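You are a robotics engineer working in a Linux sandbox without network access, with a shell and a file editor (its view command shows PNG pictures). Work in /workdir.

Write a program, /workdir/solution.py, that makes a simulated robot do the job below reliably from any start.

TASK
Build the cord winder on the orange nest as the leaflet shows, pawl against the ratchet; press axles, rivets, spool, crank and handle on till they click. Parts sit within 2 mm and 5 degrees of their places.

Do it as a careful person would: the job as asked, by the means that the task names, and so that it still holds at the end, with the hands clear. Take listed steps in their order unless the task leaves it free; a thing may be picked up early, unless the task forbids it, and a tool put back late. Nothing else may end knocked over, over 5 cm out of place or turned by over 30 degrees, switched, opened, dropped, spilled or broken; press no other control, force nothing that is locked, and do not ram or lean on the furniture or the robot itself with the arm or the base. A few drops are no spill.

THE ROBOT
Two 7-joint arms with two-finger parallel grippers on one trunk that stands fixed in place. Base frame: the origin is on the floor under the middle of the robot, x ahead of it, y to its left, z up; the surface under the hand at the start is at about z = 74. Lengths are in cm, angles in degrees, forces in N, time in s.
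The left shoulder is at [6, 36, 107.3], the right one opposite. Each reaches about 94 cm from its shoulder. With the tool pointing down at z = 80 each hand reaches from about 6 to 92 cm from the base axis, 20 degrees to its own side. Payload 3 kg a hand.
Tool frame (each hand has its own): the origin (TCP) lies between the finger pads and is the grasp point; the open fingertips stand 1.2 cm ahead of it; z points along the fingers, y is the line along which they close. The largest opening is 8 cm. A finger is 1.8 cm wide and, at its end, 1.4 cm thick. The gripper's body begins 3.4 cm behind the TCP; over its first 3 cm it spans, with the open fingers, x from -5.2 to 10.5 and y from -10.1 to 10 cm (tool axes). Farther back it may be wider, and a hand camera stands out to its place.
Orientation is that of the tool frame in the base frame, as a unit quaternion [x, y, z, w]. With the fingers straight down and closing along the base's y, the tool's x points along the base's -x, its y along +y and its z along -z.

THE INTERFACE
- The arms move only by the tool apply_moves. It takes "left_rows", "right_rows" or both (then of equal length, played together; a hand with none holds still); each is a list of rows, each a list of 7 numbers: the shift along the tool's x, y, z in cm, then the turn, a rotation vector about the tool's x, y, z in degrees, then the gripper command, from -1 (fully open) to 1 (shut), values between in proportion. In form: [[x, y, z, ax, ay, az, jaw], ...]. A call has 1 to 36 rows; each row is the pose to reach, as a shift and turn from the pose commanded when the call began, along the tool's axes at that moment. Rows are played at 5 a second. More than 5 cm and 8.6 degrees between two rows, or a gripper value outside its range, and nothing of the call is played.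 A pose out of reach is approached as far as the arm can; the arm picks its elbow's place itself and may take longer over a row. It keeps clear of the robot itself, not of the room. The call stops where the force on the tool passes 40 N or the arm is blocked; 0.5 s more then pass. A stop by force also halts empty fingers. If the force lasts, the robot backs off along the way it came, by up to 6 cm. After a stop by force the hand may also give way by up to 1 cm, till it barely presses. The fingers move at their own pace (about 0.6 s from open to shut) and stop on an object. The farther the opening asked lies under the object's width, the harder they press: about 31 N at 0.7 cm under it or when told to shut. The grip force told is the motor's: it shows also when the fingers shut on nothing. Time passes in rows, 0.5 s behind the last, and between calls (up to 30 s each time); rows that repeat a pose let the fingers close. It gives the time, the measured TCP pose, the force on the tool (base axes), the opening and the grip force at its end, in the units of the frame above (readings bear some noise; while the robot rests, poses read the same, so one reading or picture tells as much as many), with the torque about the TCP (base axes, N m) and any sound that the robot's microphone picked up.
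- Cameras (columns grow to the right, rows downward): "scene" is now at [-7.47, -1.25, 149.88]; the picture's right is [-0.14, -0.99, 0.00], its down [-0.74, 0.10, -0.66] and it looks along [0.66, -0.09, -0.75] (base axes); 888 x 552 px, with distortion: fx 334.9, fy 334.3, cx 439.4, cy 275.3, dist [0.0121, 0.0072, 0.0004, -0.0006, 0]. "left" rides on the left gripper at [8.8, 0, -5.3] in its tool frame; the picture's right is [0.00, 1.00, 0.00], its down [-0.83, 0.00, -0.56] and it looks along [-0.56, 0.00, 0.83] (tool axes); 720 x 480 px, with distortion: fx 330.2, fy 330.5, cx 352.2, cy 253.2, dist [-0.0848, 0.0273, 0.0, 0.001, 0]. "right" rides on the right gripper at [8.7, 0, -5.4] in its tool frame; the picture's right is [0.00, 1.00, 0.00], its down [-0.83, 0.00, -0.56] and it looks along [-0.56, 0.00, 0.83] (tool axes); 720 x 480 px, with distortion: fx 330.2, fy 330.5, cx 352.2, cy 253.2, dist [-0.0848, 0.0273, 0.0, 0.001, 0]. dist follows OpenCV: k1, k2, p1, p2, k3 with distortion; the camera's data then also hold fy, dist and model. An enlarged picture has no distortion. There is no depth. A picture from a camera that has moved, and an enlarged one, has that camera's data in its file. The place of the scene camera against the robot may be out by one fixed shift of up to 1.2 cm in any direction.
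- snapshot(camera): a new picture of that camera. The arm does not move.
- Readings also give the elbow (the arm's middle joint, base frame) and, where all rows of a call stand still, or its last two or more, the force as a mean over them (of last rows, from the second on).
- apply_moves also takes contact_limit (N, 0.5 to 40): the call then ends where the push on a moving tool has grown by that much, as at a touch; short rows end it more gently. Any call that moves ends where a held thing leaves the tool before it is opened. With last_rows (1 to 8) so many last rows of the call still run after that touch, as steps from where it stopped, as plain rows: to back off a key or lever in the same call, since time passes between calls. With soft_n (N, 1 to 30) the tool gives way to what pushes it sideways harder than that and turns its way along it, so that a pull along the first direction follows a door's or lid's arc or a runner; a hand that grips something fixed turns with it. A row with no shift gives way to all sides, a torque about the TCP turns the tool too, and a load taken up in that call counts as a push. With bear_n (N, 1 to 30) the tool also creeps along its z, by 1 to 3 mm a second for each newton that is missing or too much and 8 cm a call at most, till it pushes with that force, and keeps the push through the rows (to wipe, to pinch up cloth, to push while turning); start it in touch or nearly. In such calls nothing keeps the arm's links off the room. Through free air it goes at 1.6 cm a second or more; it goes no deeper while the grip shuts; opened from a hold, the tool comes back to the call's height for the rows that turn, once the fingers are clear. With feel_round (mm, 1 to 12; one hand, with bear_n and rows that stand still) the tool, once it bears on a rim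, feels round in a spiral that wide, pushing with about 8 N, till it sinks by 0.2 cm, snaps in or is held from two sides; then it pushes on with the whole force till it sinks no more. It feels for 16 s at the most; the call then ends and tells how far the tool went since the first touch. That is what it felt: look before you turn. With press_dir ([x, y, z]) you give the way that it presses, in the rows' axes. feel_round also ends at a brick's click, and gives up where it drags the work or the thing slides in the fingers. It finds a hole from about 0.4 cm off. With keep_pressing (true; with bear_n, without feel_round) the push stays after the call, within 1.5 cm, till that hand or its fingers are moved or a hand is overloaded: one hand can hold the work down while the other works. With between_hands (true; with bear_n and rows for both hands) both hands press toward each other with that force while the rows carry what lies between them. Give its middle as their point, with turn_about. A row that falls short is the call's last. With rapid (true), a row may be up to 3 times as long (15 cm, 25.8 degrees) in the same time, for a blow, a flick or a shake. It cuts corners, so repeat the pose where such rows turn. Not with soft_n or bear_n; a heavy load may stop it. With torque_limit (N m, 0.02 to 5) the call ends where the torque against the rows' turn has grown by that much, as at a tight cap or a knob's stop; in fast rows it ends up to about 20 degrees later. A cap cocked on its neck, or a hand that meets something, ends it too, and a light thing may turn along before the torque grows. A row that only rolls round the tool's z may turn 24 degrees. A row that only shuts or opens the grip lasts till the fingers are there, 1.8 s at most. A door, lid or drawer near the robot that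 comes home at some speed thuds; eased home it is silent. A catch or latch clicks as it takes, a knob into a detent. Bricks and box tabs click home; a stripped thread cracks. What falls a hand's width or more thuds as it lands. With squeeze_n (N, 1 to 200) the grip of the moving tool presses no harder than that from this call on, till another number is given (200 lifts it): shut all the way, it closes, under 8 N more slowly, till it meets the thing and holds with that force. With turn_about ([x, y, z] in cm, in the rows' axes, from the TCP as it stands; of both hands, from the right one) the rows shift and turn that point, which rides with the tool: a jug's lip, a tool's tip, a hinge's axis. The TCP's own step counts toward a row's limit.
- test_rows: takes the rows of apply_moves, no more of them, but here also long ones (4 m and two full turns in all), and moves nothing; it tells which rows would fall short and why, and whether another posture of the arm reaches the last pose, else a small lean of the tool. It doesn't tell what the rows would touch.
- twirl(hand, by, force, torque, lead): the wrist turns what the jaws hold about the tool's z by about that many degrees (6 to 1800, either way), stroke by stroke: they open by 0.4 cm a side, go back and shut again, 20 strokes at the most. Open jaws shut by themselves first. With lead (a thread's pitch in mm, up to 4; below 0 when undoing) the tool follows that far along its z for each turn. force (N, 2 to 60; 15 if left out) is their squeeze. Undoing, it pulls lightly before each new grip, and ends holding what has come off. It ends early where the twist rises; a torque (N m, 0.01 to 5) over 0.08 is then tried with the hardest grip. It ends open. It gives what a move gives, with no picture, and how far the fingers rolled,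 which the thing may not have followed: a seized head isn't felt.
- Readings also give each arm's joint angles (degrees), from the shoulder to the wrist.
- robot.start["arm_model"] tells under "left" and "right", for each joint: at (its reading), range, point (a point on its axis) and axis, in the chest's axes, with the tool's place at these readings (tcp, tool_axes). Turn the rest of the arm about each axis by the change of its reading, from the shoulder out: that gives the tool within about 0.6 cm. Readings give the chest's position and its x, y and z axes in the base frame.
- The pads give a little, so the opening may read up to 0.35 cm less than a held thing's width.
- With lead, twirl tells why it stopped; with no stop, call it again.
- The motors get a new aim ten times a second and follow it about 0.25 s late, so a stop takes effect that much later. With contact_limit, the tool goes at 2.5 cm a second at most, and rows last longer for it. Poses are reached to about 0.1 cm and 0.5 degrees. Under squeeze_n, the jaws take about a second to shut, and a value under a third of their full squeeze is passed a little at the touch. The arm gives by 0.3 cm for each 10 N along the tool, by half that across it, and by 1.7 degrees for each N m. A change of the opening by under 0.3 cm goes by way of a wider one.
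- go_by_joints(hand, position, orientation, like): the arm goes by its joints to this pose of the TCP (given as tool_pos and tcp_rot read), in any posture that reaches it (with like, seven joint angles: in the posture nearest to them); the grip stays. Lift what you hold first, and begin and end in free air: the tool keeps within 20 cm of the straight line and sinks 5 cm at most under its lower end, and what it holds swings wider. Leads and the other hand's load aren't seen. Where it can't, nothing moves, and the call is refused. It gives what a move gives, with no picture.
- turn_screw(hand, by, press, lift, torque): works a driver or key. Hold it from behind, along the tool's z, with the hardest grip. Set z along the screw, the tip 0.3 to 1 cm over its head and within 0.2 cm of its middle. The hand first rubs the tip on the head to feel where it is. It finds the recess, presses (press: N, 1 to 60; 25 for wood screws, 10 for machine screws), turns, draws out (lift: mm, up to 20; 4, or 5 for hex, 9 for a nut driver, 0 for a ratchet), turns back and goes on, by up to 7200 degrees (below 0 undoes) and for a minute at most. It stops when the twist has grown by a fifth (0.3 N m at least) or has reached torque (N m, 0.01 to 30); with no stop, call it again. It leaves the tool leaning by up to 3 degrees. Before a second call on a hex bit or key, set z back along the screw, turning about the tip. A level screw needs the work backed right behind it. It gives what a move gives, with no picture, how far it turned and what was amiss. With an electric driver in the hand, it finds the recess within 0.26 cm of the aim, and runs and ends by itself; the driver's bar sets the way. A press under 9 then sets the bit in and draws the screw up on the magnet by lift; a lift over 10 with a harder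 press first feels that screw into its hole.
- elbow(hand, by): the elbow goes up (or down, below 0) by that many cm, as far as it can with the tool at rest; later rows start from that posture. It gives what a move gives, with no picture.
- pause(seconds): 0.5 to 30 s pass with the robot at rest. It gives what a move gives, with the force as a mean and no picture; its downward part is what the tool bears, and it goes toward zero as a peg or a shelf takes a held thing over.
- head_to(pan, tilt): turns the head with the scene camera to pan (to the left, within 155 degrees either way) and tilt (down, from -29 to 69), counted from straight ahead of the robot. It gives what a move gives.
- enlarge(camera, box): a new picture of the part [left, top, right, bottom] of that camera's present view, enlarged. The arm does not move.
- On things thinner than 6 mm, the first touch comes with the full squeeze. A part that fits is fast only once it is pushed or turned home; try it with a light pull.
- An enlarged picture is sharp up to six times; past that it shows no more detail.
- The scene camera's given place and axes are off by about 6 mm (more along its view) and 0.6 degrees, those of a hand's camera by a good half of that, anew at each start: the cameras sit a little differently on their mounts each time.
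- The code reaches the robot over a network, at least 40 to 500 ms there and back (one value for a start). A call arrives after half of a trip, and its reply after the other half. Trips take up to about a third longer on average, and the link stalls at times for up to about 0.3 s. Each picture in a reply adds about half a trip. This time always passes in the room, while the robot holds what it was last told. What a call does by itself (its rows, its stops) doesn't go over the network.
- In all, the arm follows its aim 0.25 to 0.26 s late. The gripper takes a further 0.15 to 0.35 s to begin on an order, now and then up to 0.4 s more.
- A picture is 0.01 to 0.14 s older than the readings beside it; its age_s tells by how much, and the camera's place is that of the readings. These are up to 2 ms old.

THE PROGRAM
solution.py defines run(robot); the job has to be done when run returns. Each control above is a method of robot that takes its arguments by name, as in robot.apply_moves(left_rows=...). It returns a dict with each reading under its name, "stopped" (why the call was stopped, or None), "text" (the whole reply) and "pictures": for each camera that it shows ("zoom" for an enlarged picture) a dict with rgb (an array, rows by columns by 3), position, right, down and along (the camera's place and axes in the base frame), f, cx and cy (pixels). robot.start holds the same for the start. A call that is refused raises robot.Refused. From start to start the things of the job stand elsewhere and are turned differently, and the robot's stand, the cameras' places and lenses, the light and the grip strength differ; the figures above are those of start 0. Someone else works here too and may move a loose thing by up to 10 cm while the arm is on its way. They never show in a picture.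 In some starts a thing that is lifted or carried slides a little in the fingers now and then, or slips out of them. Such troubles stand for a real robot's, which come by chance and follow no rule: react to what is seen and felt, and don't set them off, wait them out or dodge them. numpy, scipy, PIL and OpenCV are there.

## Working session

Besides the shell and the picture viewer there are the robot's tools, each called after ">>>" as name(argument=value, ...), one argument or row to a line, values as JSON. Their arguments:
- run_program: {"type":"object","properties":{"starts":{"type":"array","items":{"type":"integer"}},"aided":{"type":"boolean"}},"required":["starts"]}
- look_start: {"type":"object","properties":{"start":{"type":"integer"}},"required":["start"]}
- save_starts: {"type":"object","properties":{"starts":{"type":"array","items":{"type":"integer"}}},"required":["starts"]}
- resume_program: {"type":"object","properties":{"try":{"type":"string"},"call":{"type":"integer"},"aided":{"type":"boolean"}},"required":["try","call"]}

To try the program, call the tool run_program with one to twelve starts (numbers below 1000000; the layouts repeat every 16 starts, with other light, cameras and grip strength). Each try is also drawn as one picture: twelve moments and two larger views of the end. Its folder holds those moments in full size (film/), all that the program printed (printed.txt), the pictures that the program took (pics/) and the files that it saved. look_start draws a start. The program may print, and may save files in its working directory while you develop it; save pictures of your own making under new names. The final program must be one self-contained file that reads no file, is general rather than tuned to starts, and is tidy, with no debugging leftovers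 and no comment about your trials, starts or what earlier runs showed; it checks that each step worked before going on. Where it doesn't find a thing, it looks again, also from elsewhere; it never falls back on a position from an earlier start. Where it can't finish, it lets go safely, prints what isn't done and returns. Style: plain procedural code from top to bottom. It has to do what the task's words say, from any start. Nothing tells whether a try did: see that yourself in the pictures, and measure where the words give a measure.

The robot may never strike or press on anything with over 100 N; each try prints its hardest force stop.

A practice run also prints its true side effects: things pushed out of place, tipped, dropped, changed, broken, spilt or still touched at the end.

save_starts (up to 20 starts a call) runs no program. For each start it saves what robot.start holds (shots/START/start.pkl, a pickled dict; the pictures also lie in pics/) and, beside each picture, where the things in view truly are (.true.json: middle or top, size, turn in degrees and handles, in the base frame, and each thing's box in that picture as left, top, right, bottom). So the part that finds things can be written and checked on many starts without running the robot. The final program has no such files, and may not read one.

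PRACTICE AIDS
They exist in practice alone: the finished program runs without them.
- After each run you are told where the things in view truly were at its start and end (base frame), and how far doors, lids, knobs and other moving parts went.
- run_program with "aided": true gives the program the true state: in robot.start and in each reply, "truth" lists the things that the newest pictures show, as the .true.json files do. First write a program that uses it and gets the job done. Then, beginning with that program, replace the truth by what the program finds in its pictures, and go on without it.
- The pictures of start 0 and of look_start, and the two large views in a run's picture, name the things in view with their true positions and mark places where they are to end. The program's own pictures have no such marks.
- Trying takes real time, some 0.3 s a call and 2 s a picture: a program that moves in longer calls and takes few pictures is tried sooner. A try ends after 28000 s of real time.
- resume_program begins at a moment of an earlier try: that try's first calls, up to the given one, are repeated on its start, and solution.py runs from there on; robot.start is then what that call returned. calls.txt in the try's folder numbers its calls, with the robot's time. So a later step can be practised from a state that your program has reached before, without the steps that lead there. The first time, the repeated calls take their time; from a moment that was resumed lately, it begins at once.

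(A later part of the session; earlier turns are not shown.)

```bash
cd /workdir && cat src/60_handling.py
```

```text
# ---------------------------------------------------------------- handling parts

def force(hand):
    return np.array(W["reply"].get(hand + "_mean force", W["reply"][hand + "_force"]))


def creep(hand, T, step=0.5, limit=4.0, tries=0):
    """Takes a tool to a pose in short steps that make up for its lag; False where it meets something on the way."""
    free, lag = force(hand), np.zeros(3)
    for station in line(tool(hand), T, step) + [None] * tries:
        if station is None:
            if np.linalg.norm(tool(hand)[:3, 3] - T[:3, 3]) < 0.05:
                break
            station = T
        if play(hand, [shift(lag) @ station], contact_limit=limit)["stopped"] or np.linalg.norm(force(hand) - free) > limit + 1.5:
            return False
        lag += 0.4 * (station[:3, 3] - tool(hand)[:3, 3])
    return True


def sink(hand, T):
    """Lowers a tool toward a pose, giving way sideways, till it bears on something; tells how much too high it stays."""
    clicks = W["clicks"]
    for _ in range(40):
        push, gap = force(hand), tool(hand)[2, 3] - T[2, 3]
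        log("   sink %.2f" % gap, np.round(tool(hand)[:2, 3] - T[:2, 3], 2), push, W["reply"].get("heard", ""))  #DBG
        if push[2] > 4 or W["clicks"] > clicks or gap < -0.5 or tool(hand)[2, 3] - W["aim"][hand][2, 3] > 0.65:
            break
        give = 0.015 * push[:2] * (abs(push[:2]) > 1)
        if play(hand, [shift(*give, -0.2) @ W["aim"][hand]] * 3)["stopped"]:
            break
    return tool(hand)[2, 3] - T[2, 3]


def press(hand, newtons):
    play(hand, [W["aim"][hand]] * 8, bear_n=newtons, press_dir=(-tool(hand)[2, :3]).tolist())
    log("   press", newtons, np.round(tool(hand)[:3, 3], 2), force(hand), W["reply"].get("heard", ""))  #DBG


def ease(hand):
    """Takes the load off a tool that bears on something."""
    for _ in range(5):
        if np.linalg.norm(force(hand)) < 2.5:
            break
        play(hand, [shift(force(hand) * [0.012, 0.012, 0.035]) @ W["aim"][hand]] * 4)
        W["aim"][hand] = tool(hand)


def let_go(hand, opening):
    """Opens a gripper and draws it back."""
    part = held(hand)
    if part:
        part["pose"] = tool(hand) @ inverse(part["grip"])
        del part["hand"]
    set_jaws(hand, min(opening, 8))
    move(hand, tool(hand) @ shift(0, 0, -3.5), step=0.5)


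def holds(hand, width):
    return width - 0.4 < width_of(hand) < width + 0.2


def centred(grip, planned):
    """A grip once the fingers have pushed the part into the middle."""
    return grip @ shift(0, (inverse(grip) @ planned)[1, 3], 0)


def on_nest(part):
    return (abs(apply(inverse(W["nest"]) @ part["pose"], SKIN[part["kind"]])) < [9.5, 4.4, 12]).all(1).any()


def still_there(part, hand):
    """Whether a picture from where the hand is shows a part at its known place."""
    kind, pose = part["kind"], part["pose"]
    views = fine_patches(part, middle_of(part), [shoot(hand, middle_of(part), SIZE[kind] + 1)])
    log("still there", kind, round(agreement(kind, pose, views), 2), round(crispness(kind, pose, views, TOOTHED.get(kind)), 2))  #DBG
    score = min(agreement(kind, pose, views) + 0.25, crispness(kind, pose, views, TOOTHED.get(kind)))
    part["balks"] = 0 if score > 0.55 - 0.2 * part["balks"] else part["balks"] + 1
    return part["balks"] == 0


def grasp(part, plan):
    """Grips a part as planned, and tells whether it is held; if not, the hand draws back."""
    hand, pose = plan["hand"], plan.get("pose", part["pose"])
    T = pose @ plan["G"]
    log("PICK", part["kind"], hand, "cost", round(plan["cost"], 2), "w", plan["width"], "lean", round(angle_between(T[:3, 2], -UP)), "tip", np.round(apply(plan["G"], [0, 0, TIP]), 2))  #DBG
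    park(OTHER[hand], go)
    go(hand, T @ shift(0, 0, -3.5))
    set_jaws(hand, plan["opening"])
    if not on_nest(part) and not still_there(part, hand):
        return False
    if creep(hand, T, tries=3):
        set_jaws(hand, 0)
        if holds(hand, plan["width"]):
            grip = centred(inverse(pose) @ tool(hand), plan["G"])
            part.update(hand=hand, grip=grip, width=plan["width"], firm=plan["firm"], clicked=False, pushed=False)
            ease(hand)
            return True
    let_go(hand, plan["opening"])
    return False


def pick(part, plan):
    """Takes a part up; a grip that fails, or that is to be the last, is noted so that another comes next."""
    tried = shift(-middle_of(part)) @ part["pose"] @ plan["G"]
    gripped = grasp(part, plan)
    if "direct" in plan or not gripped:
        part["tried"].append(tried)
    if gripped:
        part.update(lifts=part["lifts"] + 1, doubts=0)
        move(plan["hand"], shift(0, 0, 4) @ W["aim"][plan["hand"]], step=0.7)


def show(part):
    """Pictures of a held part over the bare table, from both hands."""
    hand, room, size = part["hand"], relief(), SIZE[part["kind"]]
    yaw = (115 if part["width"] > 3 else 90) * SIDE[hand]
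    T = tool_frame([0, 0, 0], -yaw)
    pose = T @ inverse(part["grip"])
    lowest = min(apply(pose, SKIN[part["kind"]])[:, 2].min(), -TIP)
    spot = free_spots(4, room)[0]
    spot[:2] = max(spot[0], 40), np.clip(spot[1], -14, 14)
    T = hover(hand, shift(spot - apply(pose, MIDDLE[part["kind"]]) * [1, 1, 0] + (4 - lowest) * UP) @ T, room)
    point = apply(T @ inverse(part["grip"]), MIDDLE[part["kind"]])
    for distance in range(20, 40, 2):
        viewer = viewpoint(point, distance, yaw, 26)
        if gap_between(apply(viewer, gripper_skin(8)), apply(T, bulk(hand))) > 3.5 and reachable(OTHER[hand], viewer):
            break
    go(OTHER[hand], viewer, room)
    set_jaws(OTHER[hand], 8.0)
    wait()
    return [shoot(camera, point, size + 1.5) for camera in (hand, OTHER[hand])]


def coverage(kind, pose, views):
    """The area of a shape in the pictures that looks like the part, less what does not; steel mirrors anything."""
    insides = [view["like"][paint(np.zeros(view["like"].shape, np.uint8), view, SHAPE[kind], pose, 1) > 0] for view in views]
    return sum(np.maximum(inside, -0.4 if kind == "axle" else -1).sum() for inside in insides) * views[0]["cell"] ** 2


def pose_in_hand(part, views):
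    """The pose of a held part in some pictures, and how well they agree with it."""
    kind, T = part["kind"], views[0]["hands"][0][0]
    taken = T @ inverse(part["grip"])
    sliding = np.c_[T[:3, [0, 2]].T, np.zeros((2, 3))]
    if kind not in ROUND or kind in TOOTHED:
        sliding = np.vstack([sliding, np.r_[0, 0, 0, taken[:3, 2]]] + [np.r_[T[:3, 1], 0, 0, 0]] * (kind not in ROUND))
    swinging = np.vstack([sliding, np.r_[0, 0, 0, T[:3, 1]]]) if SIZE[kind] < 2.2 and part["firm"] else np.eye(6)
    rough = patches(kind, apply(taken, MIDDLE[kind]), views, 0.02 + 0.008 * SIZE[kind], but=part)
    poses = [max((T @ shift(x, 0, z + 0.5) @ turn([0, angle, 0]) @ shift(0, 0, -0.5) @ inverse(part["grip"])
                  for x in np.arange(-0.6, 0.7, 0.2) for z in np.arange(-0.2, 1.7, 0.2)), key=lambda pose: coverage(kind, pose, rough))
             for angle in (0, -10, 10, -22, 22, -36, 36, -52, 52, -70, 70, 90)]
    poses = [taken, poses[0]] * 2 + sorted(poses[1:], key=lambda pose: -coverage(kind, pose, rough))[:3]
    freedoms = [sliding] * 2 + [swinging] * 5
    poses = [fit(kind, pose, rough, (0.3, 0.2, 0.2), freedom, True) for pose, freedom in zip(poses, freedoms)]
    fine = fine_patches(part, apply(max(poses, key=lambda pose: coverage(kind, pose, rough)), MIDDLE[kind]), views)
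    poses = [fit_teeth(kind, fit(kind, pose, fine, FINE, freedom, True), fine, freedom) for pose, freedom in zip(poses, freedoms)]
    areas = np.array([coverage(kind, pose, rough) for pose in poses])
    swung = np.array([angle_between(pose[:3, 2], taken[:3, 2]) for pose in poses])
    x, _, z = np.array([(pose - taken)[:3] @ np.r_[MIDDLE[kind], 1] @ T[:3, :3] for pose in poses]).T
    doubts = np.interp(swung, [0, 0.2, 30], [0, 0.25, 0.3] if kind in SLIM else [0, 0.03, 0.12]) + 0.12 * abs(x) + 0.04 * abs(z) + 0.25 * np.maximum(-z, 0)
    edges = [crispness(kind, pose, fine, TOOTHED.get(kind)) for pose in poses]
    pose = poses[np.argmax(areas / max(areas.max(), 0.5) + edges - doubts)]
    log("swung", swung.round(1), areas.round(2), np.round(edges, 2))  #DBG
    part["fine"] = fine  #DBG
    return pose, (agreement(kind, pose, fine) + crispness(kind, pose, fine)) / 2


def examine(part):
    """Measures how a part lies in the fingers; a small shift is only partly believed."""
    hand = part["hand"]
    views = show(part)
    pose, score = pose_in_hand(part, views)
    log_hand(part, pose, score, views)  #DBG
    if score > 0.35:
        T = views[0]["hands"][0][0]
        slid = (pose @ part["grip"] - T)[:3, 3]
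        doubted = slid * (abs(slid) < 0.2) * (0.7 if part["kind"] == "crank" else 0.35)
        part["grip"] = inverse(shift(-doubted) @ pose) @ T
    part["grip"] = from_above(part["kind"], part["grip"])


def set_down(part):
    """Stands a held part on a free stretch of the table."""
    hand, room = part["hand"], relief()
    poses, costs = release_costs(part, part["grip"], part["width"], room, free_spots(SIZE[part["kind"]], room))
    cost, T = cheapest(hand, poses, costs[hand])
    if T is None:
        raise Trouble(f"there is no place to set the {part['kind']} down")
    log("SET DOWN", part["kind"], round(cost, 2), np.round(T[:3, 3], 1))  #DBG
    hover(hand, T, room)
    if creep(hand, shift(0, 0, 0.25) @ T, 0.8):
        creep(hand, shift(0, 0, -0.04) @ T, 0.1, 2)
    let_go(hand, part["width"] + 1)


def hand_over(part, seat):
    """Passes a part to the other hand in a grip that suits its seat, and tells whether there is such a grip."""
    hand, taker, room = part["hand"], OTHER[part["hand"]], relief()
    cost, G, width = second_grip(part["grip"], taking_grips(part["kind"], seat, room)[taker], side_view_of_gripper())
    log("HANDOVER", part["kind"], round(cost, 2), width)  #DBG
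    if cost == np.inf:
        return False
    pose = meeting_pose(hand, part["grip"], G, free_spots(2, room)[0])
    park(taker, go)
    go(hand, pose @ part["grip"], room)
    wait()
    T = tool(hand) @ inverse(part["grip"]) @ G
    go(taker, T @ shift(0, 0, -7), room)
    set_jaws(taker, width + 1.6)
    if holds(hand, part["width"]) and creep(taker, T, tries=3):
        set_jaws(taker, 0)
        if holds(taker, width):
            grip = centred(part["grip"] @ inverse(tool(hand)) @ tool(taker), G)
            part.update(hand=taker, grip=grip, width=width, firm=True)
    leaver = OTHER[part["hand"]]
    set_jaws(leaver, max(width, part["width"]) + 1.6)
    move(leaver, tool(leaver) @ shift(0, 0, -7), step=0.7)
    park(leaver, go)
    return True


def swung_cover(pose, end, length):
    """The pose of the cover after one of its ends has been pulled so far toward the robot."""
    pivot = pose @ shift(-4 * end, 0, 0)
    return pivot @ spin(-np.sign(pose[0, 1]) * end * np.degrees(length / 9.5)) @ inverse(pivot) @ pose


def plan_dragging(part):
    """The best way to hook the fingertips behind an end of the cover and to pull it away from the leaflet, or None."""
    pose, room, without, best = part["pose"], relief(), relief(part), {"cost": np.inf}
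    away = -np.sign(pose[0, 1]) * pose[:3, 1]
    near_side = SKIN["cover"][SKIN["cover"][:, 1] * pose[0, 1] < 0]
    for end in (-1, 1):
        ways = np.array(list(product((5.5, 6.8), (1.2, 1.45), (0, -15, 15, -28, 28), (10, 14, 17, 20, 23, 26, -30, -34, -38, -43),
                                     (1.1, 0.8, 0.6))))
        T = np.array([tool_frame(apply(pose, [along * end, 0, HEIGHT["cover"]]) - away * (2.9 + behind + abs(yaw) / 50),
                                 wrap(heading(pose) + 90, 180) + yaw + 180 * (pitch < 0), pitch) @ shift(0, 0, depth - TIP)
                      for along, behind, yaw, pitch, depth in ways])
        costs = {hand: cost + abs(ways[:, 2]) / 25 + ways[:, 0] / 3 - ways[:, 4] for hand, cost in seat_costs(T, 0, room).items()}
        possible = np.minimum(*costs.values()) < np.inf
        T, costs = T[possible], {hand: cost[possible] for hand, cost in costs.items()}
        for length in np.arange(0.5, 4.6, 0.5):
            if headroom(apply(swung_cover(pose, end, length), near_side), without[0.4]) < -0.3:
                break
            blocked = room_cost(shift(away * (length + 0.3)) @ T, (0,), without) == np.inf
            for hand in SIDE:
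                costs[hand][blocked] = np.inf
                cost, start = cheapest(hand, T, costs[hand] - 2 * length + 0.5 * end * pose[:3, 0] @ W["board"][:3, 1], best["cost"])
                if length >= 2 and cost < best["cost"]:
                    best = dict(cost=cost, hand=hand, T=start, length=length, away=away, after=partial(swung_cover, pose, end))
    return best if "hand" in best else None


def fingertip_poses(body):
    """Poses of the shut fingertips for a push along x on points that rest on z = 0, without riding up, and their costs."""
    tips, top, poses, costs = np.vstack(fingers(FINGER_SKIN, 0)), body[:, 2].max(), [], []
    for yaw, pitch, height in product(range(0, 360, 45), (0, 12, 24, -13, -26, -39), (0.16, 0.45, 0.75, 1.15)):
        T = tool_frame([0, 0, 0], yaw, pitch)
        T[2, 3] = height - apply(T, tips)[:, 2].min()
        x, y, z = apply(T, tips).T
        if height < top - 0.3:
            back, touching = body[:, 0].min() - 0.35 - x[z < top + 0.1].max(), y[z < max(0.7 * top, height + 0.1)]
            for aside in (-touching.min(), -touching.max(), -touching.mean(), 0.3 - touching.min(), -0.3 - touching.max()):
                met = body[(abs(body[:, 1] - aside - touching.mean()) < np.ptp(touching) / 2 + 0.1) & (body[:, 2] > height - 0.25)]
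                if len(met) and met[met[:, 0] < met[:, 0].min() + 0.45, 2].max() > height + 0.35:
                    poses.append(shift(back, aside, 0) @ T)
                    costs.append(height + abs(aside + touching.mean()))
    return np.array(poses), np.array(costs)


def plan_nudging(part):
    """The best way to push a part with the shut fingertips to where it has more room, or None."""
    pose, room, without, best = part["pose"], relief(), relief(part, (0, 0.1, 0.2, 0.4, 0.8)), {"cost": np.inf}
    body, middle = apply(pose, SKIN[part["kind"]]), middle_of(part)
    floor = body[:, 2].min()
    space = cv2.distanceTransform(np.uint8(abs(without[0.1] - floor) < 0.3), cv2.DIST_L2, 3) / 10
    core = body + (middle - body) * [0.3, 0.3, 0]
    for angle in ANY:
        frame = shift(*middle[:2], floor) @ spin(heading(W["nest"]) + angle)
        if headroom(core + frame[:3, 0] * 0.8, without[0]) < -0.3:
            continue
        poses, awkward = fingertip_poses(apply(inverse(frame), body))
        away, T = frame[:3, 0], frame @ poses
        costs = seat_costs(T, 0, room)
        left = np.flatnonzero(np.minimum(*costs.values()) < np.inf)
        for length in np.arange(0.8, 15, 0.7):
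            left = left[room_cost(shift(away * (length + 0.35)) @ T[left], (0,), without) < np.inf]
            if not len(left) or headroom(core + away * length, without[0]) < -0.3:
                break
            gain = 4 * min(space[cells(middle + away * length)] - SIZE[part["kind"]], 2.5) + np.cos(np.radians(angle) + 2 * part["nudges"])
            for hand in SIDE:
                cost, start = cheapest(hand, T[left], (costs[hand] + awkward)[left] + 0.1 * length - gain, best["cost"])
                if cost < best["cost"]:
                    best = dict(cost=cost, hand=hand, T=start, length=length, away=away, after=partial(shifted, pose, away))
    return best if "hand" in best else None


def shifted(pose, away, length):
    return shift(away * length) @ pose


def drag(part, plan):
    """Moves a part over the bench with the shut fingertips, as planned."""
    hand, T, away = plan["hand"], plan["T"], plan["away"]
    log("DRAG", part["kind"], round(plan["length"], 1), np.round(away, 2), hand, np.round(T[:3, 3], 1), np.round(T[:3, 2], 2))  #DBG
    part["nudges"] += 1
    park(OTHER[hand], go)
    go(hand, T @ shift(0, 0, -4))
    set_jaws(hand, 0)
    if creep(hand, T, tries=2):
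        move(hand, shift(away * (plan["length"] + 0.3)) @ T, step=0.3, contact_limit=8)
        part["pose"] = plan["after"](max((tool(hand) - T)[:3, 3] @ away - 0.3, 0))
    move(hand, shift(-0.3 * away) @ tool(hand) @ shift(0, 0, -4), step=0.7)
```

```bash
cd /workdir && cat src/70_assembly.py; cat dbg.py
```

```text
# ---------------------------------------------------------------- seating a part

# Each step with its seat in the frame of the case, and the height over the seat at which a part meets its hole or shaft.
STEPS = [("case", (0, 0, 0))] + [("axle", (*at, 0.38)) for at in BOSSES] \
    + [(kind, (*BOSSES[k], 1.23)) for kind, k in (("blue", 0), ("yellow", 2), ("pawl", 3), ("green", 1))] \
    + [("spacer", (*BOSSES[k], 2.53)) for k in (1, 3)] + [("cover", (0, 0, 1.0))] + [("rivet", (*at, 2.7)) for at in POSTS] \
    + [("crank", (*BOSSES[0], 3.85)), ("spool", (*BOSSES[2], 3.85)), ("handle", (*CRANK_PIN, 1.6))]
ENTRY = {"case": 0.85, "axle": 0.62, "blue": 2.55, "yellow": 2.55, "green": 2.55, "pawl": 2.55, "spacer": 1.25, "cover": 1.55,
         "rivet": 1.0, "crank": 1.1, "spool": 1.1, "handle": 1.15}
CLICKING = ("axle", "rivet", "crank", "spool", "handle")
PAWL_OUT, PAWL_IN = -9, 1
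MESHING_TURNS = {"green": PITCH["green"] * np.array([1, -1, 0.3, 1.3, -0.3, -1.3, 0.5, -0.5, 1.5, -0.7, 0.7]), "pawl": [-3, 3]}


def seating_pose(part, seat):
    """The best tool pose for seating a held part, or None where its grip does not allow it."""
    T = seat @ spins(np.arange(0, 359, TURN_STEP.get(part["kind"], 15))) @ part["grip"]
    costs = seat_costs(shift(0, 0, 0.15) @ T, part["width"], relief())[part["hand"]]
    log("seating", part["kind"], round(costs.min(), 2))  #DBG
    return cheapest(part["hand"], T, costs, 5)[1] if part["firm"] else None


def threaded(kind, gap):
    """Whether a part that is so much too high has found its hole or shaft."""
    return gap < ENTRY[kind] - (0.7 if kind == "cover" else min(0.35, ENTRY[kind] / 4))


def press_home(hand, kind, T, forces=(16, 23, 30)):
    """Presses harder and harder till a click, or till a part without one is down; tells how much too high it stays."""
    clicks = W["clicks"]
    for newtons in forces:
        gap = tool(hand)[2, 3] - T[2, 3]
        if W["clicks"] > clicks or (gap < 0.15 and kind not in CLICKING) or (newtons > 16 and not threaded(kind, gap)):
            break
        press(hand, newtons)
    ease(hand)
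    return tool(hand)[2, 3] - T[2, 3]


def lower(part, T):
    """Lowers a held part as far as it goes toward its seat, and tells how much too high it stays."""
    hand, kind, clicks = part["hand"], part["kind"], W["clicks"]
    gap = sink(hand, T)
    if W["clicks"] == clicks:
        if kind in ("axle", "rivet") and gap < ENTRY[kind] + 0.25 or kind in ("case", "cover") and gap < 0.5:
            gap = press_home(hand, kind, T)
        elif kind in CLICKING and threaded(kind, gap):
            gap = press_home(hand, kind, T, [9])
    part["clicked"] = W["clicks"] > clicks
    log("LOWER", kind, round(gap, 2), part["clicked"])  #DBG
    return gap


def lower_again(part, T, rise):
    """Lifts a held part a little and lowers it toward another pose."""
    hand = part["hand"]
    above = shift(0, 0, tool(hand)[2, 3] - T[2, 3] + rise) @ T
    move(hand, shift(0, 0, rise) @ tool(hand), above, step=0.5)
    creep(hand, above, tries=2)
    return lower(part, T)


def turned(T, seat, angle):
    return seat @ spin(angle) @ inverse(seat) @ T


def swing_in(pawl, seat):
    """Turns the held pawl on its axle till it lies against the ratchet."""
    hand = pawl["hand"]
    angle = PAWL_IN - heading(inverse(seat) @ tool(hand) @ inverse(pawl["grip"]))
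    play(hand, [turned(W["aim"][hand], seat, angle * min(k / 6, 1)) for k in range(1, 9)])


def mount(part, seat, home):
    """Puts a held part on its seat; it stays in the hand where it does not find its hole or shaft."""
    hand, kind, room = part["hand"], part["kind"], relief()
    T = first = turned(home, seat, PAWL_OUT * (kind == "pawl"))
    hover(hand, shift(0, 0, ENTRY[kind] + 1.2) @ T, room)
    creep(hand, shift(0, 0, ENTRY[kind] + 0.25) @ T, 0.8, tries=3)
    gap = lower(part, T)
    for angle in (0, 180, 60, 240, 120, 300):
        if not part["clicked"] and not threaded(kind, gap) and gap < ENTRY[kind] + 0.25:
            T = shift(apply(spin(angle + 150 + 30 * part["misses"]), [0.08 + 0.09 * part["misses"], 0, 0])) @ first
            gap = lower_again(part, T, 0.3)
    if not part["clicked"] and not threaded(kind, gap):
        move(hand, shift(0, 0, 3) @ tool(hand), step=0.5)
        return
    first = shift((tool(hand) - T)[:3, 3] * [1, 1, 0]) @ T
    for angle in MESHING_TURNS.get(kind, []):
        T = turned(first, seat, angle)
        if 0.2 < gap < 0.75 and room_cost(shift(0, 0, 0.15) @ T[None], (part["width"],), room) < 2:
            gap = lower_again(part, T, 0.45)
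    ease(hand)
    if kind == "pawl":
        swing_in(part, seat)
    part["felt"] = part["clicked"] if kind in CLICKING else gap < 0.2
    log("MOUNTED", kind, round(gap, 2), part["felt"])  #DBG
    let_go(hand, part["width"] + 0.7)


def push_down(part, seat):
    """Presses on top of a part that sits on its seat but is not home."""
    kind, clicks = part["kind"], W["clicks"]
    height = {"case": 1.0, "crank": 1.6}.get(kind, HEIGHT[kind])
    log("PUSH DOWN", kind)  #DBG
    room, top = relief(), apply(part["pose"], height * UP)
    poses = np.array([tool_frame(top + (TIP + 0.4) * UP, yaw) for yaw in ANY])
    costs = seat_costs(poses, 0, room)
    hand = min(SIDE, key=lambda name: costs[name].min())
    part["pushed"], T = True, cheapest(hand, poses, costs[hand])[1]
    if T is None:
        return
    hover(hand, T, room)
    set_jaws(hand, 0)
    creep(hand, T, 0.8, tries=2)
    T[2, 3] = seat[2, 3] + height + TIP
    sink(hand, T)
    gap = press_home(hand, kind, T) if W["clicks"] == clicks else 0
    part["pose"][2, 3] = seat[2, 3] + gap
    part["felt"] = W["clicks"] > clicks if kind in CLICKING else gap < 0.15
    move(hand, shift(0, 0, 3) @ tool(hand), step=0.7)


def the(kind):
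    return next(part for part in W["parts"] if part["kind"] == kind)


def seat_of(kind, at):
    """The seat of a step; the handle's is taken a little to the side on which the ratchet holds the crank."""
    return the("crank")["pose"] @ shift(at) @ shift(-0.04, 0, 0) if kind == "handle" else W["case"] @ shift(at)


def seen_on_seat(part, seat, views):
    """How a part lies against its seat in the pictures of the nest, and how well they agree with that."""
    kind = part["kind"]
    fine = fine_patches(part, apply(seat, MIDDLE[kind]), views)
    pose = fit_teeth(kind, fit(kind, seat, fine, (0.3, 0.2) + FINE, LEVEL, True), fine, LEVEL)
    part["fine"] = fine; log("SITS", kind, np.round((inverse(seat) @ pose)[:3, 3], 2), round(heading(inverse(seat) @ pose), 1), "agree %.2f crisp %.2f" % (agreement(kind, pose, fine), crispness(kind, pose, fine, TOOTHED.get(kind))), versus_truth(kind, pose)); record("seat", part, pose, len(views))  #DBG
    return inverse(seat) @ pose, (agreement(kind, pose, fine) + crispness(kind, pose, fine, TOOTHED.get(kind))) / 2


def near_seat(offset, height):
    return np.linalg.norm(offset[:2, 3]) < 0.3 and -0.3 < offset[2, 3] < height and tilt_of(offset) < 10


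def accept(part, seat, offset, views):
    """Counts a part as seated, keeps the pictures for later comparison, and measures anew where the case is."""
    angle = heading(offset) * (part["kind"] not in ("case", "cover"))
    if part["kind"] == "crank":
        angle = np.degrees(apply(offset, (*CRANK_PIN, 2))[0] / -CRANK_PIN[1])
    part["seat"] = inverse(W["case"]) @ seat @ spin(angle)
    W["before"] = [{key: value for key, value in view.items() if key != "change"} for view in views]
    fine = fine_patches(the("case"), middle_of(the("case")), W["before"])
    found = fit("case", W["case"], fine, (0.2,) + FINE, FLAT, True)
    log("CASE", np.round((inverse(W["nest"]) @ found)[:3, 3], 3), round(heading(inverse(W["nest"]) @ found), 2), round(merit("case", found, fine), 2), round(crispness("case", found, fine), 2), versus_truth("case", found))  #DBG
    if np.linalg.norm((found - W["nest"])[:2, 3]) < 0.35:
        W["case"] = found
    for part in W["parts"]:
        if "seat" in part:
            part["pose"] = W["case"] @ part["seat"]


def set_pawl(pawl):
    """Turns the seated pawl back against the ratchet where the pictures show that it has swung."""
    pawl["checked"], seat = True, pawl["pose"] @ spin(-heading(pawl["seat"]))
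    for _ in range(3):
        seen = {angle: seen_on_seat(pawl, seat @ spin(angle), W["before"]) for angle in (0, PAWL_OUT)}
        angle = max(seen, key=lambda start: seen[start][1])
        angle += heading(seen[angle][0])
        log("PAWL at", round(angle, 1))  #DBG
        pawl["pose"] = seat @ spin(angle)
        plan = not -3 < angle < 3.5 and plan_direct(pawl, seat, relief(pawl))
        if not plan:
            break
        if grasp(pawl, plan):
            swing_in(pawl, seat)
            let_go(plan["hand"], plan["width"] + 0.7)
        W["before"] = [{key: value for key, value in view.items() if key != "change"} for view in nest_views()]


# ---------------------------------------------------------------- the job

def loose_parts():
    return [part for part in W["parts"] if "seat" not in part and part["pose"] is not None]


def hands_clear():
    for hand in sorted(SIDE, key=lambda name: -tool(name)[2, 3]):
        park(hand, go if "ground" in W else travel)


def search_bench():
    """Looks for the parts whose places are not known, in turn on the nest and over the whole bench."""
    W["searches"] += 1
    if "before" in W and W["searches"] % 2:
        find_parts(nest_views())
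    else:
        hands_clear()
        views = survey()
        for part in loose_parts():
            if "before" not in W or not on_nest(part):
                part["pose"] = None
        if "board" not in W:
            set_white(views)
            find_leaflet(views)
            map_ground()
        find_parts(views)
    log("FOUND", " ".join(p["kind"] + (" MISSING" if p["pose"] is None else " %.2f" % p["score"]) for p in W["parts"] if "seat" not in p))  #DBG


def locate(part, views):
    """Measures a loose part, and tells whether it is where it was thought to be."""
    pose, score = measure(part, views)
    log("LOCATE", part["kind"], round(score, 2), np.round(pose[:3, 3], 2), round(tilt_of(pose)), versus_truth(part["kind"], pose)); record("near", part, pose, len(views))  #DBG
    enough = 0.25 if "change" in views[0] else {"case": 0.75, "cover": 0.6}.get(part["kind"], 0.5) - 0.08 * part["doubts"]
    part.update(pose=pose if score > enough else None, felt=False)
    part["doubts"] = 0 if score > max(enough, 0.65) else part["doubts"] + (score <= enough)
    return score > enough


def make_room(part):
    """Takes up what is in the way of a part that cannot be gripped where it lies, or moves it with the fingertips."""
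    plan = part["kind"] == "cover" and not on_nest(part) and plan_dragging(part)
    if plan:
        return drag(part, plan)
    own = apply(part["pose"], SKIN[part["kind"]])
    gaps = [(gap_between(own, apply(other["pose"], SKIN[other["kind"]])), other) for other in loose_parts() if other is not part]
    for gap, other in sorted(gaps, key=lambda entry: entry[0] + 2 * entry[1]["lifts"]):
        if gap + 2 * other["lifts"] < 6 and plan_shifting(other, relief(other), 20) and locate(other, close_views(other)):
            plan = plan_shifting(other, relief(other), 20)
            if plan:
                return pick(other, plan)
    plan = plan_nudging(part)
    if not plan:
        raise Trouble(f"the {part['kind']} cannot be gripped where it lies")
    drag(part, plan)


def take_up(part, seat):
    """Takes a part up for a seat or, with none, to set it aside; the fingers turn a slim, lying part into line."""
    room, lying = relief(part), part["kind"] in SLIM and 60 < tilt_of(part["pose"]) < 120
    for skew in (0, -9, 9, -18, 18) if lying else (0,):
        lined = dict(part, pose=turned(part["pose"], shift(middle_of(part)), skew))
        plan = seat is not None and (plan_direct(lined, seat, room) or plan_shifting(lined, room, 6) or plan_handover(lined, seat, room))
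        plan = plan or plan_shifting(lined, room, 20)
        if plan and (skew == 0 or plan["opening"] > plan["width"] + 1):
            return pick(part, dict(plan, pose=lined["pose"]))
    make_room(part)


def deliver(part, seat):
    """Brings a held part nearer to a seat or, with none, sets it aside."""
    examine(part)
    home = None if seat is None else seating_pose(part, seat)
    if home is not None and part["misses"] < 2:
        part["misses"] += 1
        return mount(part, seat, home)
    part["misses"] = 0
    stands = release_pose(part["kind"], part["grip"], part["width"])[0] < 6
    if seat is None or stands or not hand_over(part, seat):
        set_down(part)


def advance(kind, at):
    """Does the next thing that a step needs, and tells whether the step is done."""
    if kind == "spacer" and "checked" not in the("pawl"):
        set_pawl(the("pawl"))
    loose = loose_parts()
    carried = [part for part in loose if "hand" in part]
    wanted = [part for part in loose if part["kind"] == kind]
    lost = sum(part["pose"] is None for part in W["parts"])
    if not carried and (not wanted or lost and W["searches"] < 2):
        search_bench()
        return False
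    seat = seat_of(kind, at)
    blocking = [part for part in loose if on_nest(part)]
    part = min(carried or blocking or wanted,
               key=lambda part: (not part.get("felt"), part["kind"] == kind, np.linalg.norm(middle_of(part) - seat[:3, 3])))
    if carried:
        deliver(part, seat if part["kind"] == kind and not any(other is not part for other in blocking) else None)
        return False
    views = nest_views() if blocking and ("before" in W or part.get("felt")) else close_views(part)
    if part["kind"] == kind and part.get("felt"):
        offset, score = seen_on_seat(part, seat, views)
        if score > 0.48 and near_seat(offset, 0.2) or score > 0.3 and kind in CLICKING:
            accept(part, seat, offset, views)
            return True
    if not locate(part, views):
        return False
    offset = inverse(seat) @ part["pose"]
    on_seat = part["kind"] == kind and (kind in ROUND or abs(heading(offset)) < 15)
    if on_seat and near_seat(offset, ENTRY[kind]) and not part.get("pushed"):
        push_down(part, seat)
    elif on_seat and near_seat(offset, 0.2):
        accept(part, seat, offset, nest_views())
        return True
    else:
        take_up(part, seat if part["kind"] == kind else None)
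    return False


def recover():
    """Draws both hands back from whatever they were at."""
    wait()
    for hand in SIDE:
        W["aim"][hand] = tool(hand)
        if gap_between(*(apply(tool(name), gripper_skin(width_of(name))) for name in SIDE)) < 3:
            move(hand, tool(hand) @ shift(0, 0, -5), step=0.7)
    for hand in SIDE:
        if tool(hand)[2, 3] < W["table"] + 14:
            move(hand, shift(0, 0, 5) @ tool(hand), step=0.7)


def install(kind, at):
    """Carries out one step, with new tries after whatever goes wrong."""
    W["searches"], troubles = 0, []
    for _ in range(70):
        try:
            if troubles and troubles[-1] is not None:
                recover()
            troubles.append(None)
            if advance(kind, at):
                return
        except Exception as trouble:
            log("TROUBLE", repr(trouble), "" if isinstance(trouble, Trouble) else __import__("traceback").format_exc())  #DBG
            troubles.append(trouble)
        if W["searches"] > 12 or sum(trouble is not None for trouble in troubles) > 9:
            break
    raise Trouble(next((str(trouble) for trouble in troubles[::-1] if trouble), f"the {kind} is lost or does not go in"))


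def prepare():
    W["nest"] = W["case"] = calibrate(find_nest())
    W["table"] = W["nest"][2, 3] - PLATE
    W["parts"] = [{"kind": kind, "pose": None, "tried": [], "lifts": 0, "doubts": 0, "balks": 0, "misses": 0, "nudges": 0}
                  for kind in COUNT for _ in range(COUNT[kind])]


def finish():
    """Sets down whatever is still held and takes both hands clear."""
    for action in [recover] + [lambda part=part: set_down(part) for part in loose_parts() if "hand" in part] + [hands_clear]:
        try:
            action()
        except Exception as trouble:
            print(f"While clearing the hands: {trouble}.")


def run(robot):
    begin(robot)
    left = list(STEPS)
    try:
        prepare()
        while left:
            install(*left[0])
            left.pop(0)
        print("The cord winder is built.")
    except Exception as trouble:
        print(f"Stopped: {trouble}. Not fitted: {', '.join(kind for kind, _ in left)}.")
    finish()


# ---------------------------------------------------------------- debug (dev build only)
import pickle as _pickle, time as _time, os as _os
_T0 = _time.time()
_KEPT = []
_LOG = []


def log(*a):
    if not _LOG:
        _LOG.append(open("log.txt", "w") if W.get("robot") is not None else __import__("sys").stdout)
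    with np.printoptions(suppress=True, linewidth=250):
        print("[%4.0f %5.0f v%d]" % (_time.time() - _T0, W.get("reply", {}).get("clock", 0), len(_KEPT)), *a, file=_LOG[0], flush=True)


def extra(reply):
    known = ("left", "right", "chest", "head", "clock", "stopped", "text", "truth", "pictures")
    return {k: v for k, v in reply.items() if not k.startswith(known)} or ""


def keep(view):
    _KEPT.append({k: v for k, v in view.items() if k != "rgb"})
    _pickle.dump((_KEPT, W["camera"]), open("views.pkl", "wb"))


class Counted:
    def __init__(s, robot, n=0):
        s.robot, s.n, s.start, s.Refused, s.truth = robot, n, robot.start, robot.Refused, robot.start.get("truth")

    def __getattr__(s, k):
        def call(**kw):
            r = getattr(s.robot, k)(**kw)
            s.n += 1
            s.truth = r.get("truth") or s.truth
            return r
        return call


def dump(name):
    log("CHECKPOINT", name, "call", W["robot"].n)
    _pickle.dump({**{k: v for k, v in W.items() if k not in ("robot", "views", "ground")}, "calls": W["robot"].n}, open(name + ".pkl", "wb"))


def restore(robot, path):
    W.clear()
    W.update(_pickle.load(open(path, "rb")))
    W["robot"] = Counted(robot, W["calls"])
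    if "board" in W: map_ground()


_NAME = {'white gear case': 'case', 'clear gear cover': 'cover', 'blue drive gear': 'blue', 'green idler gear': 'green', 'yellow ratchet gear': 'yellow', 'long black pawl': 'pawl', 'brass spacer': 'spacer', 'steel axle': 'axle', 'black push rivet': 'rivet'}


def versus_truth(kind, pose):
    t = getattr(W.get("robot"), "truth", None)
    if not t: return ""
    P = np.vstack(SHAPE[kind]); c = apply(pose, (P.min(0) + P.max(0)) / 2)
    ths = [x for x in (t["things"] if isinstance(t, dict) else t) if _NAME.get(x["name"]) == kind]
    if not ths: return ""
    th = min(ths, key=lambda x: np.linalg.norm(c - x["centre"]))
    return f"TRUTH d {np.round(c - th['centre'], 2)} tilt {tilt_of(pose):.1f}/{th['tilt']} yaw {heading(pose):.1f}/{th['yaw']}"


def overlay(v, kind, pose, pieces=None, size=240):
    k = size / v['rgb'].shape[1]
    im = cv2.resize(np.ascontiguousarray((255 * (v['rgb'] / 255.) ** 0.75).astype(np.uint8)), None, fx=k, fy=k, interpolation=cv2.INTER_CUBIC)
    lk = cv2.resize(np.dstack([np.uint8(127 + 127 * v['like'])] * 3), None, fx=k, fy=k, interpolation=cv2.INTER_NEAREST)
    if pose is not None:
        _, px, _, _ = outline(v, pieces or SHAPE[kind], pose, 300)
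        for p in (px + 0.5) * k - 0.5:
            for a in (im, lk): cv2.circle(a, (int(p[0] * 16), int(p[1] * 16)), 8, (255, 0, 255), -1, shift=4)
    return im, lk


def record(tag, part, pose, n):
    """Saves the state and an overlay of a measurement."""
    fine = part.pop("fine", None)
    name = f"o{len(_KEPT):03d}_{tag}_{part['kind']}"
    _pickle.dump(({k: v for k, v in W.items() if k not in ("robot", "ground") and (k != "before" or on_nest(part) and tag != "hand")}, [p is part for p in W["parts"]].index(True), len(_KEPT) - n, len(_KEPT), pose), open(name + ".pkl", "wb"))
    if fine:
        o = [overlay(v, part["kind"], pose, TOOTHED.get(part["kind"]), 300) for v in fine]
        cv2.imwrite(name + ".jpg", np.hstack([x[0] for x in o] + [x[1] for x in o])[..., ::-1])


def log_hand(part, pose, score, views):
    T = views[0]["hands"][0][0]; old = T @ inverse(part["grip"]); m = MIDDLE[part["kind"]]
    log("IN HAND", part["kind"], "score", round(score, 2), "moved(tool)", np.round(T[:3, :3].T @ (apply(pose, m) - apply(old, m)), 3), np.round(T[:3, :3].T @ rotation_of(pose @ inverse(old)), 1), versus_truth(part["kind"], pose))
    record("hand", part, pose, len(views))


def guarded(f):
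    try:
        f()
    except Exception:
        import traceback
        t = traceback.format_exc(); log(t); print(t[-400:]); dump("crash")
```

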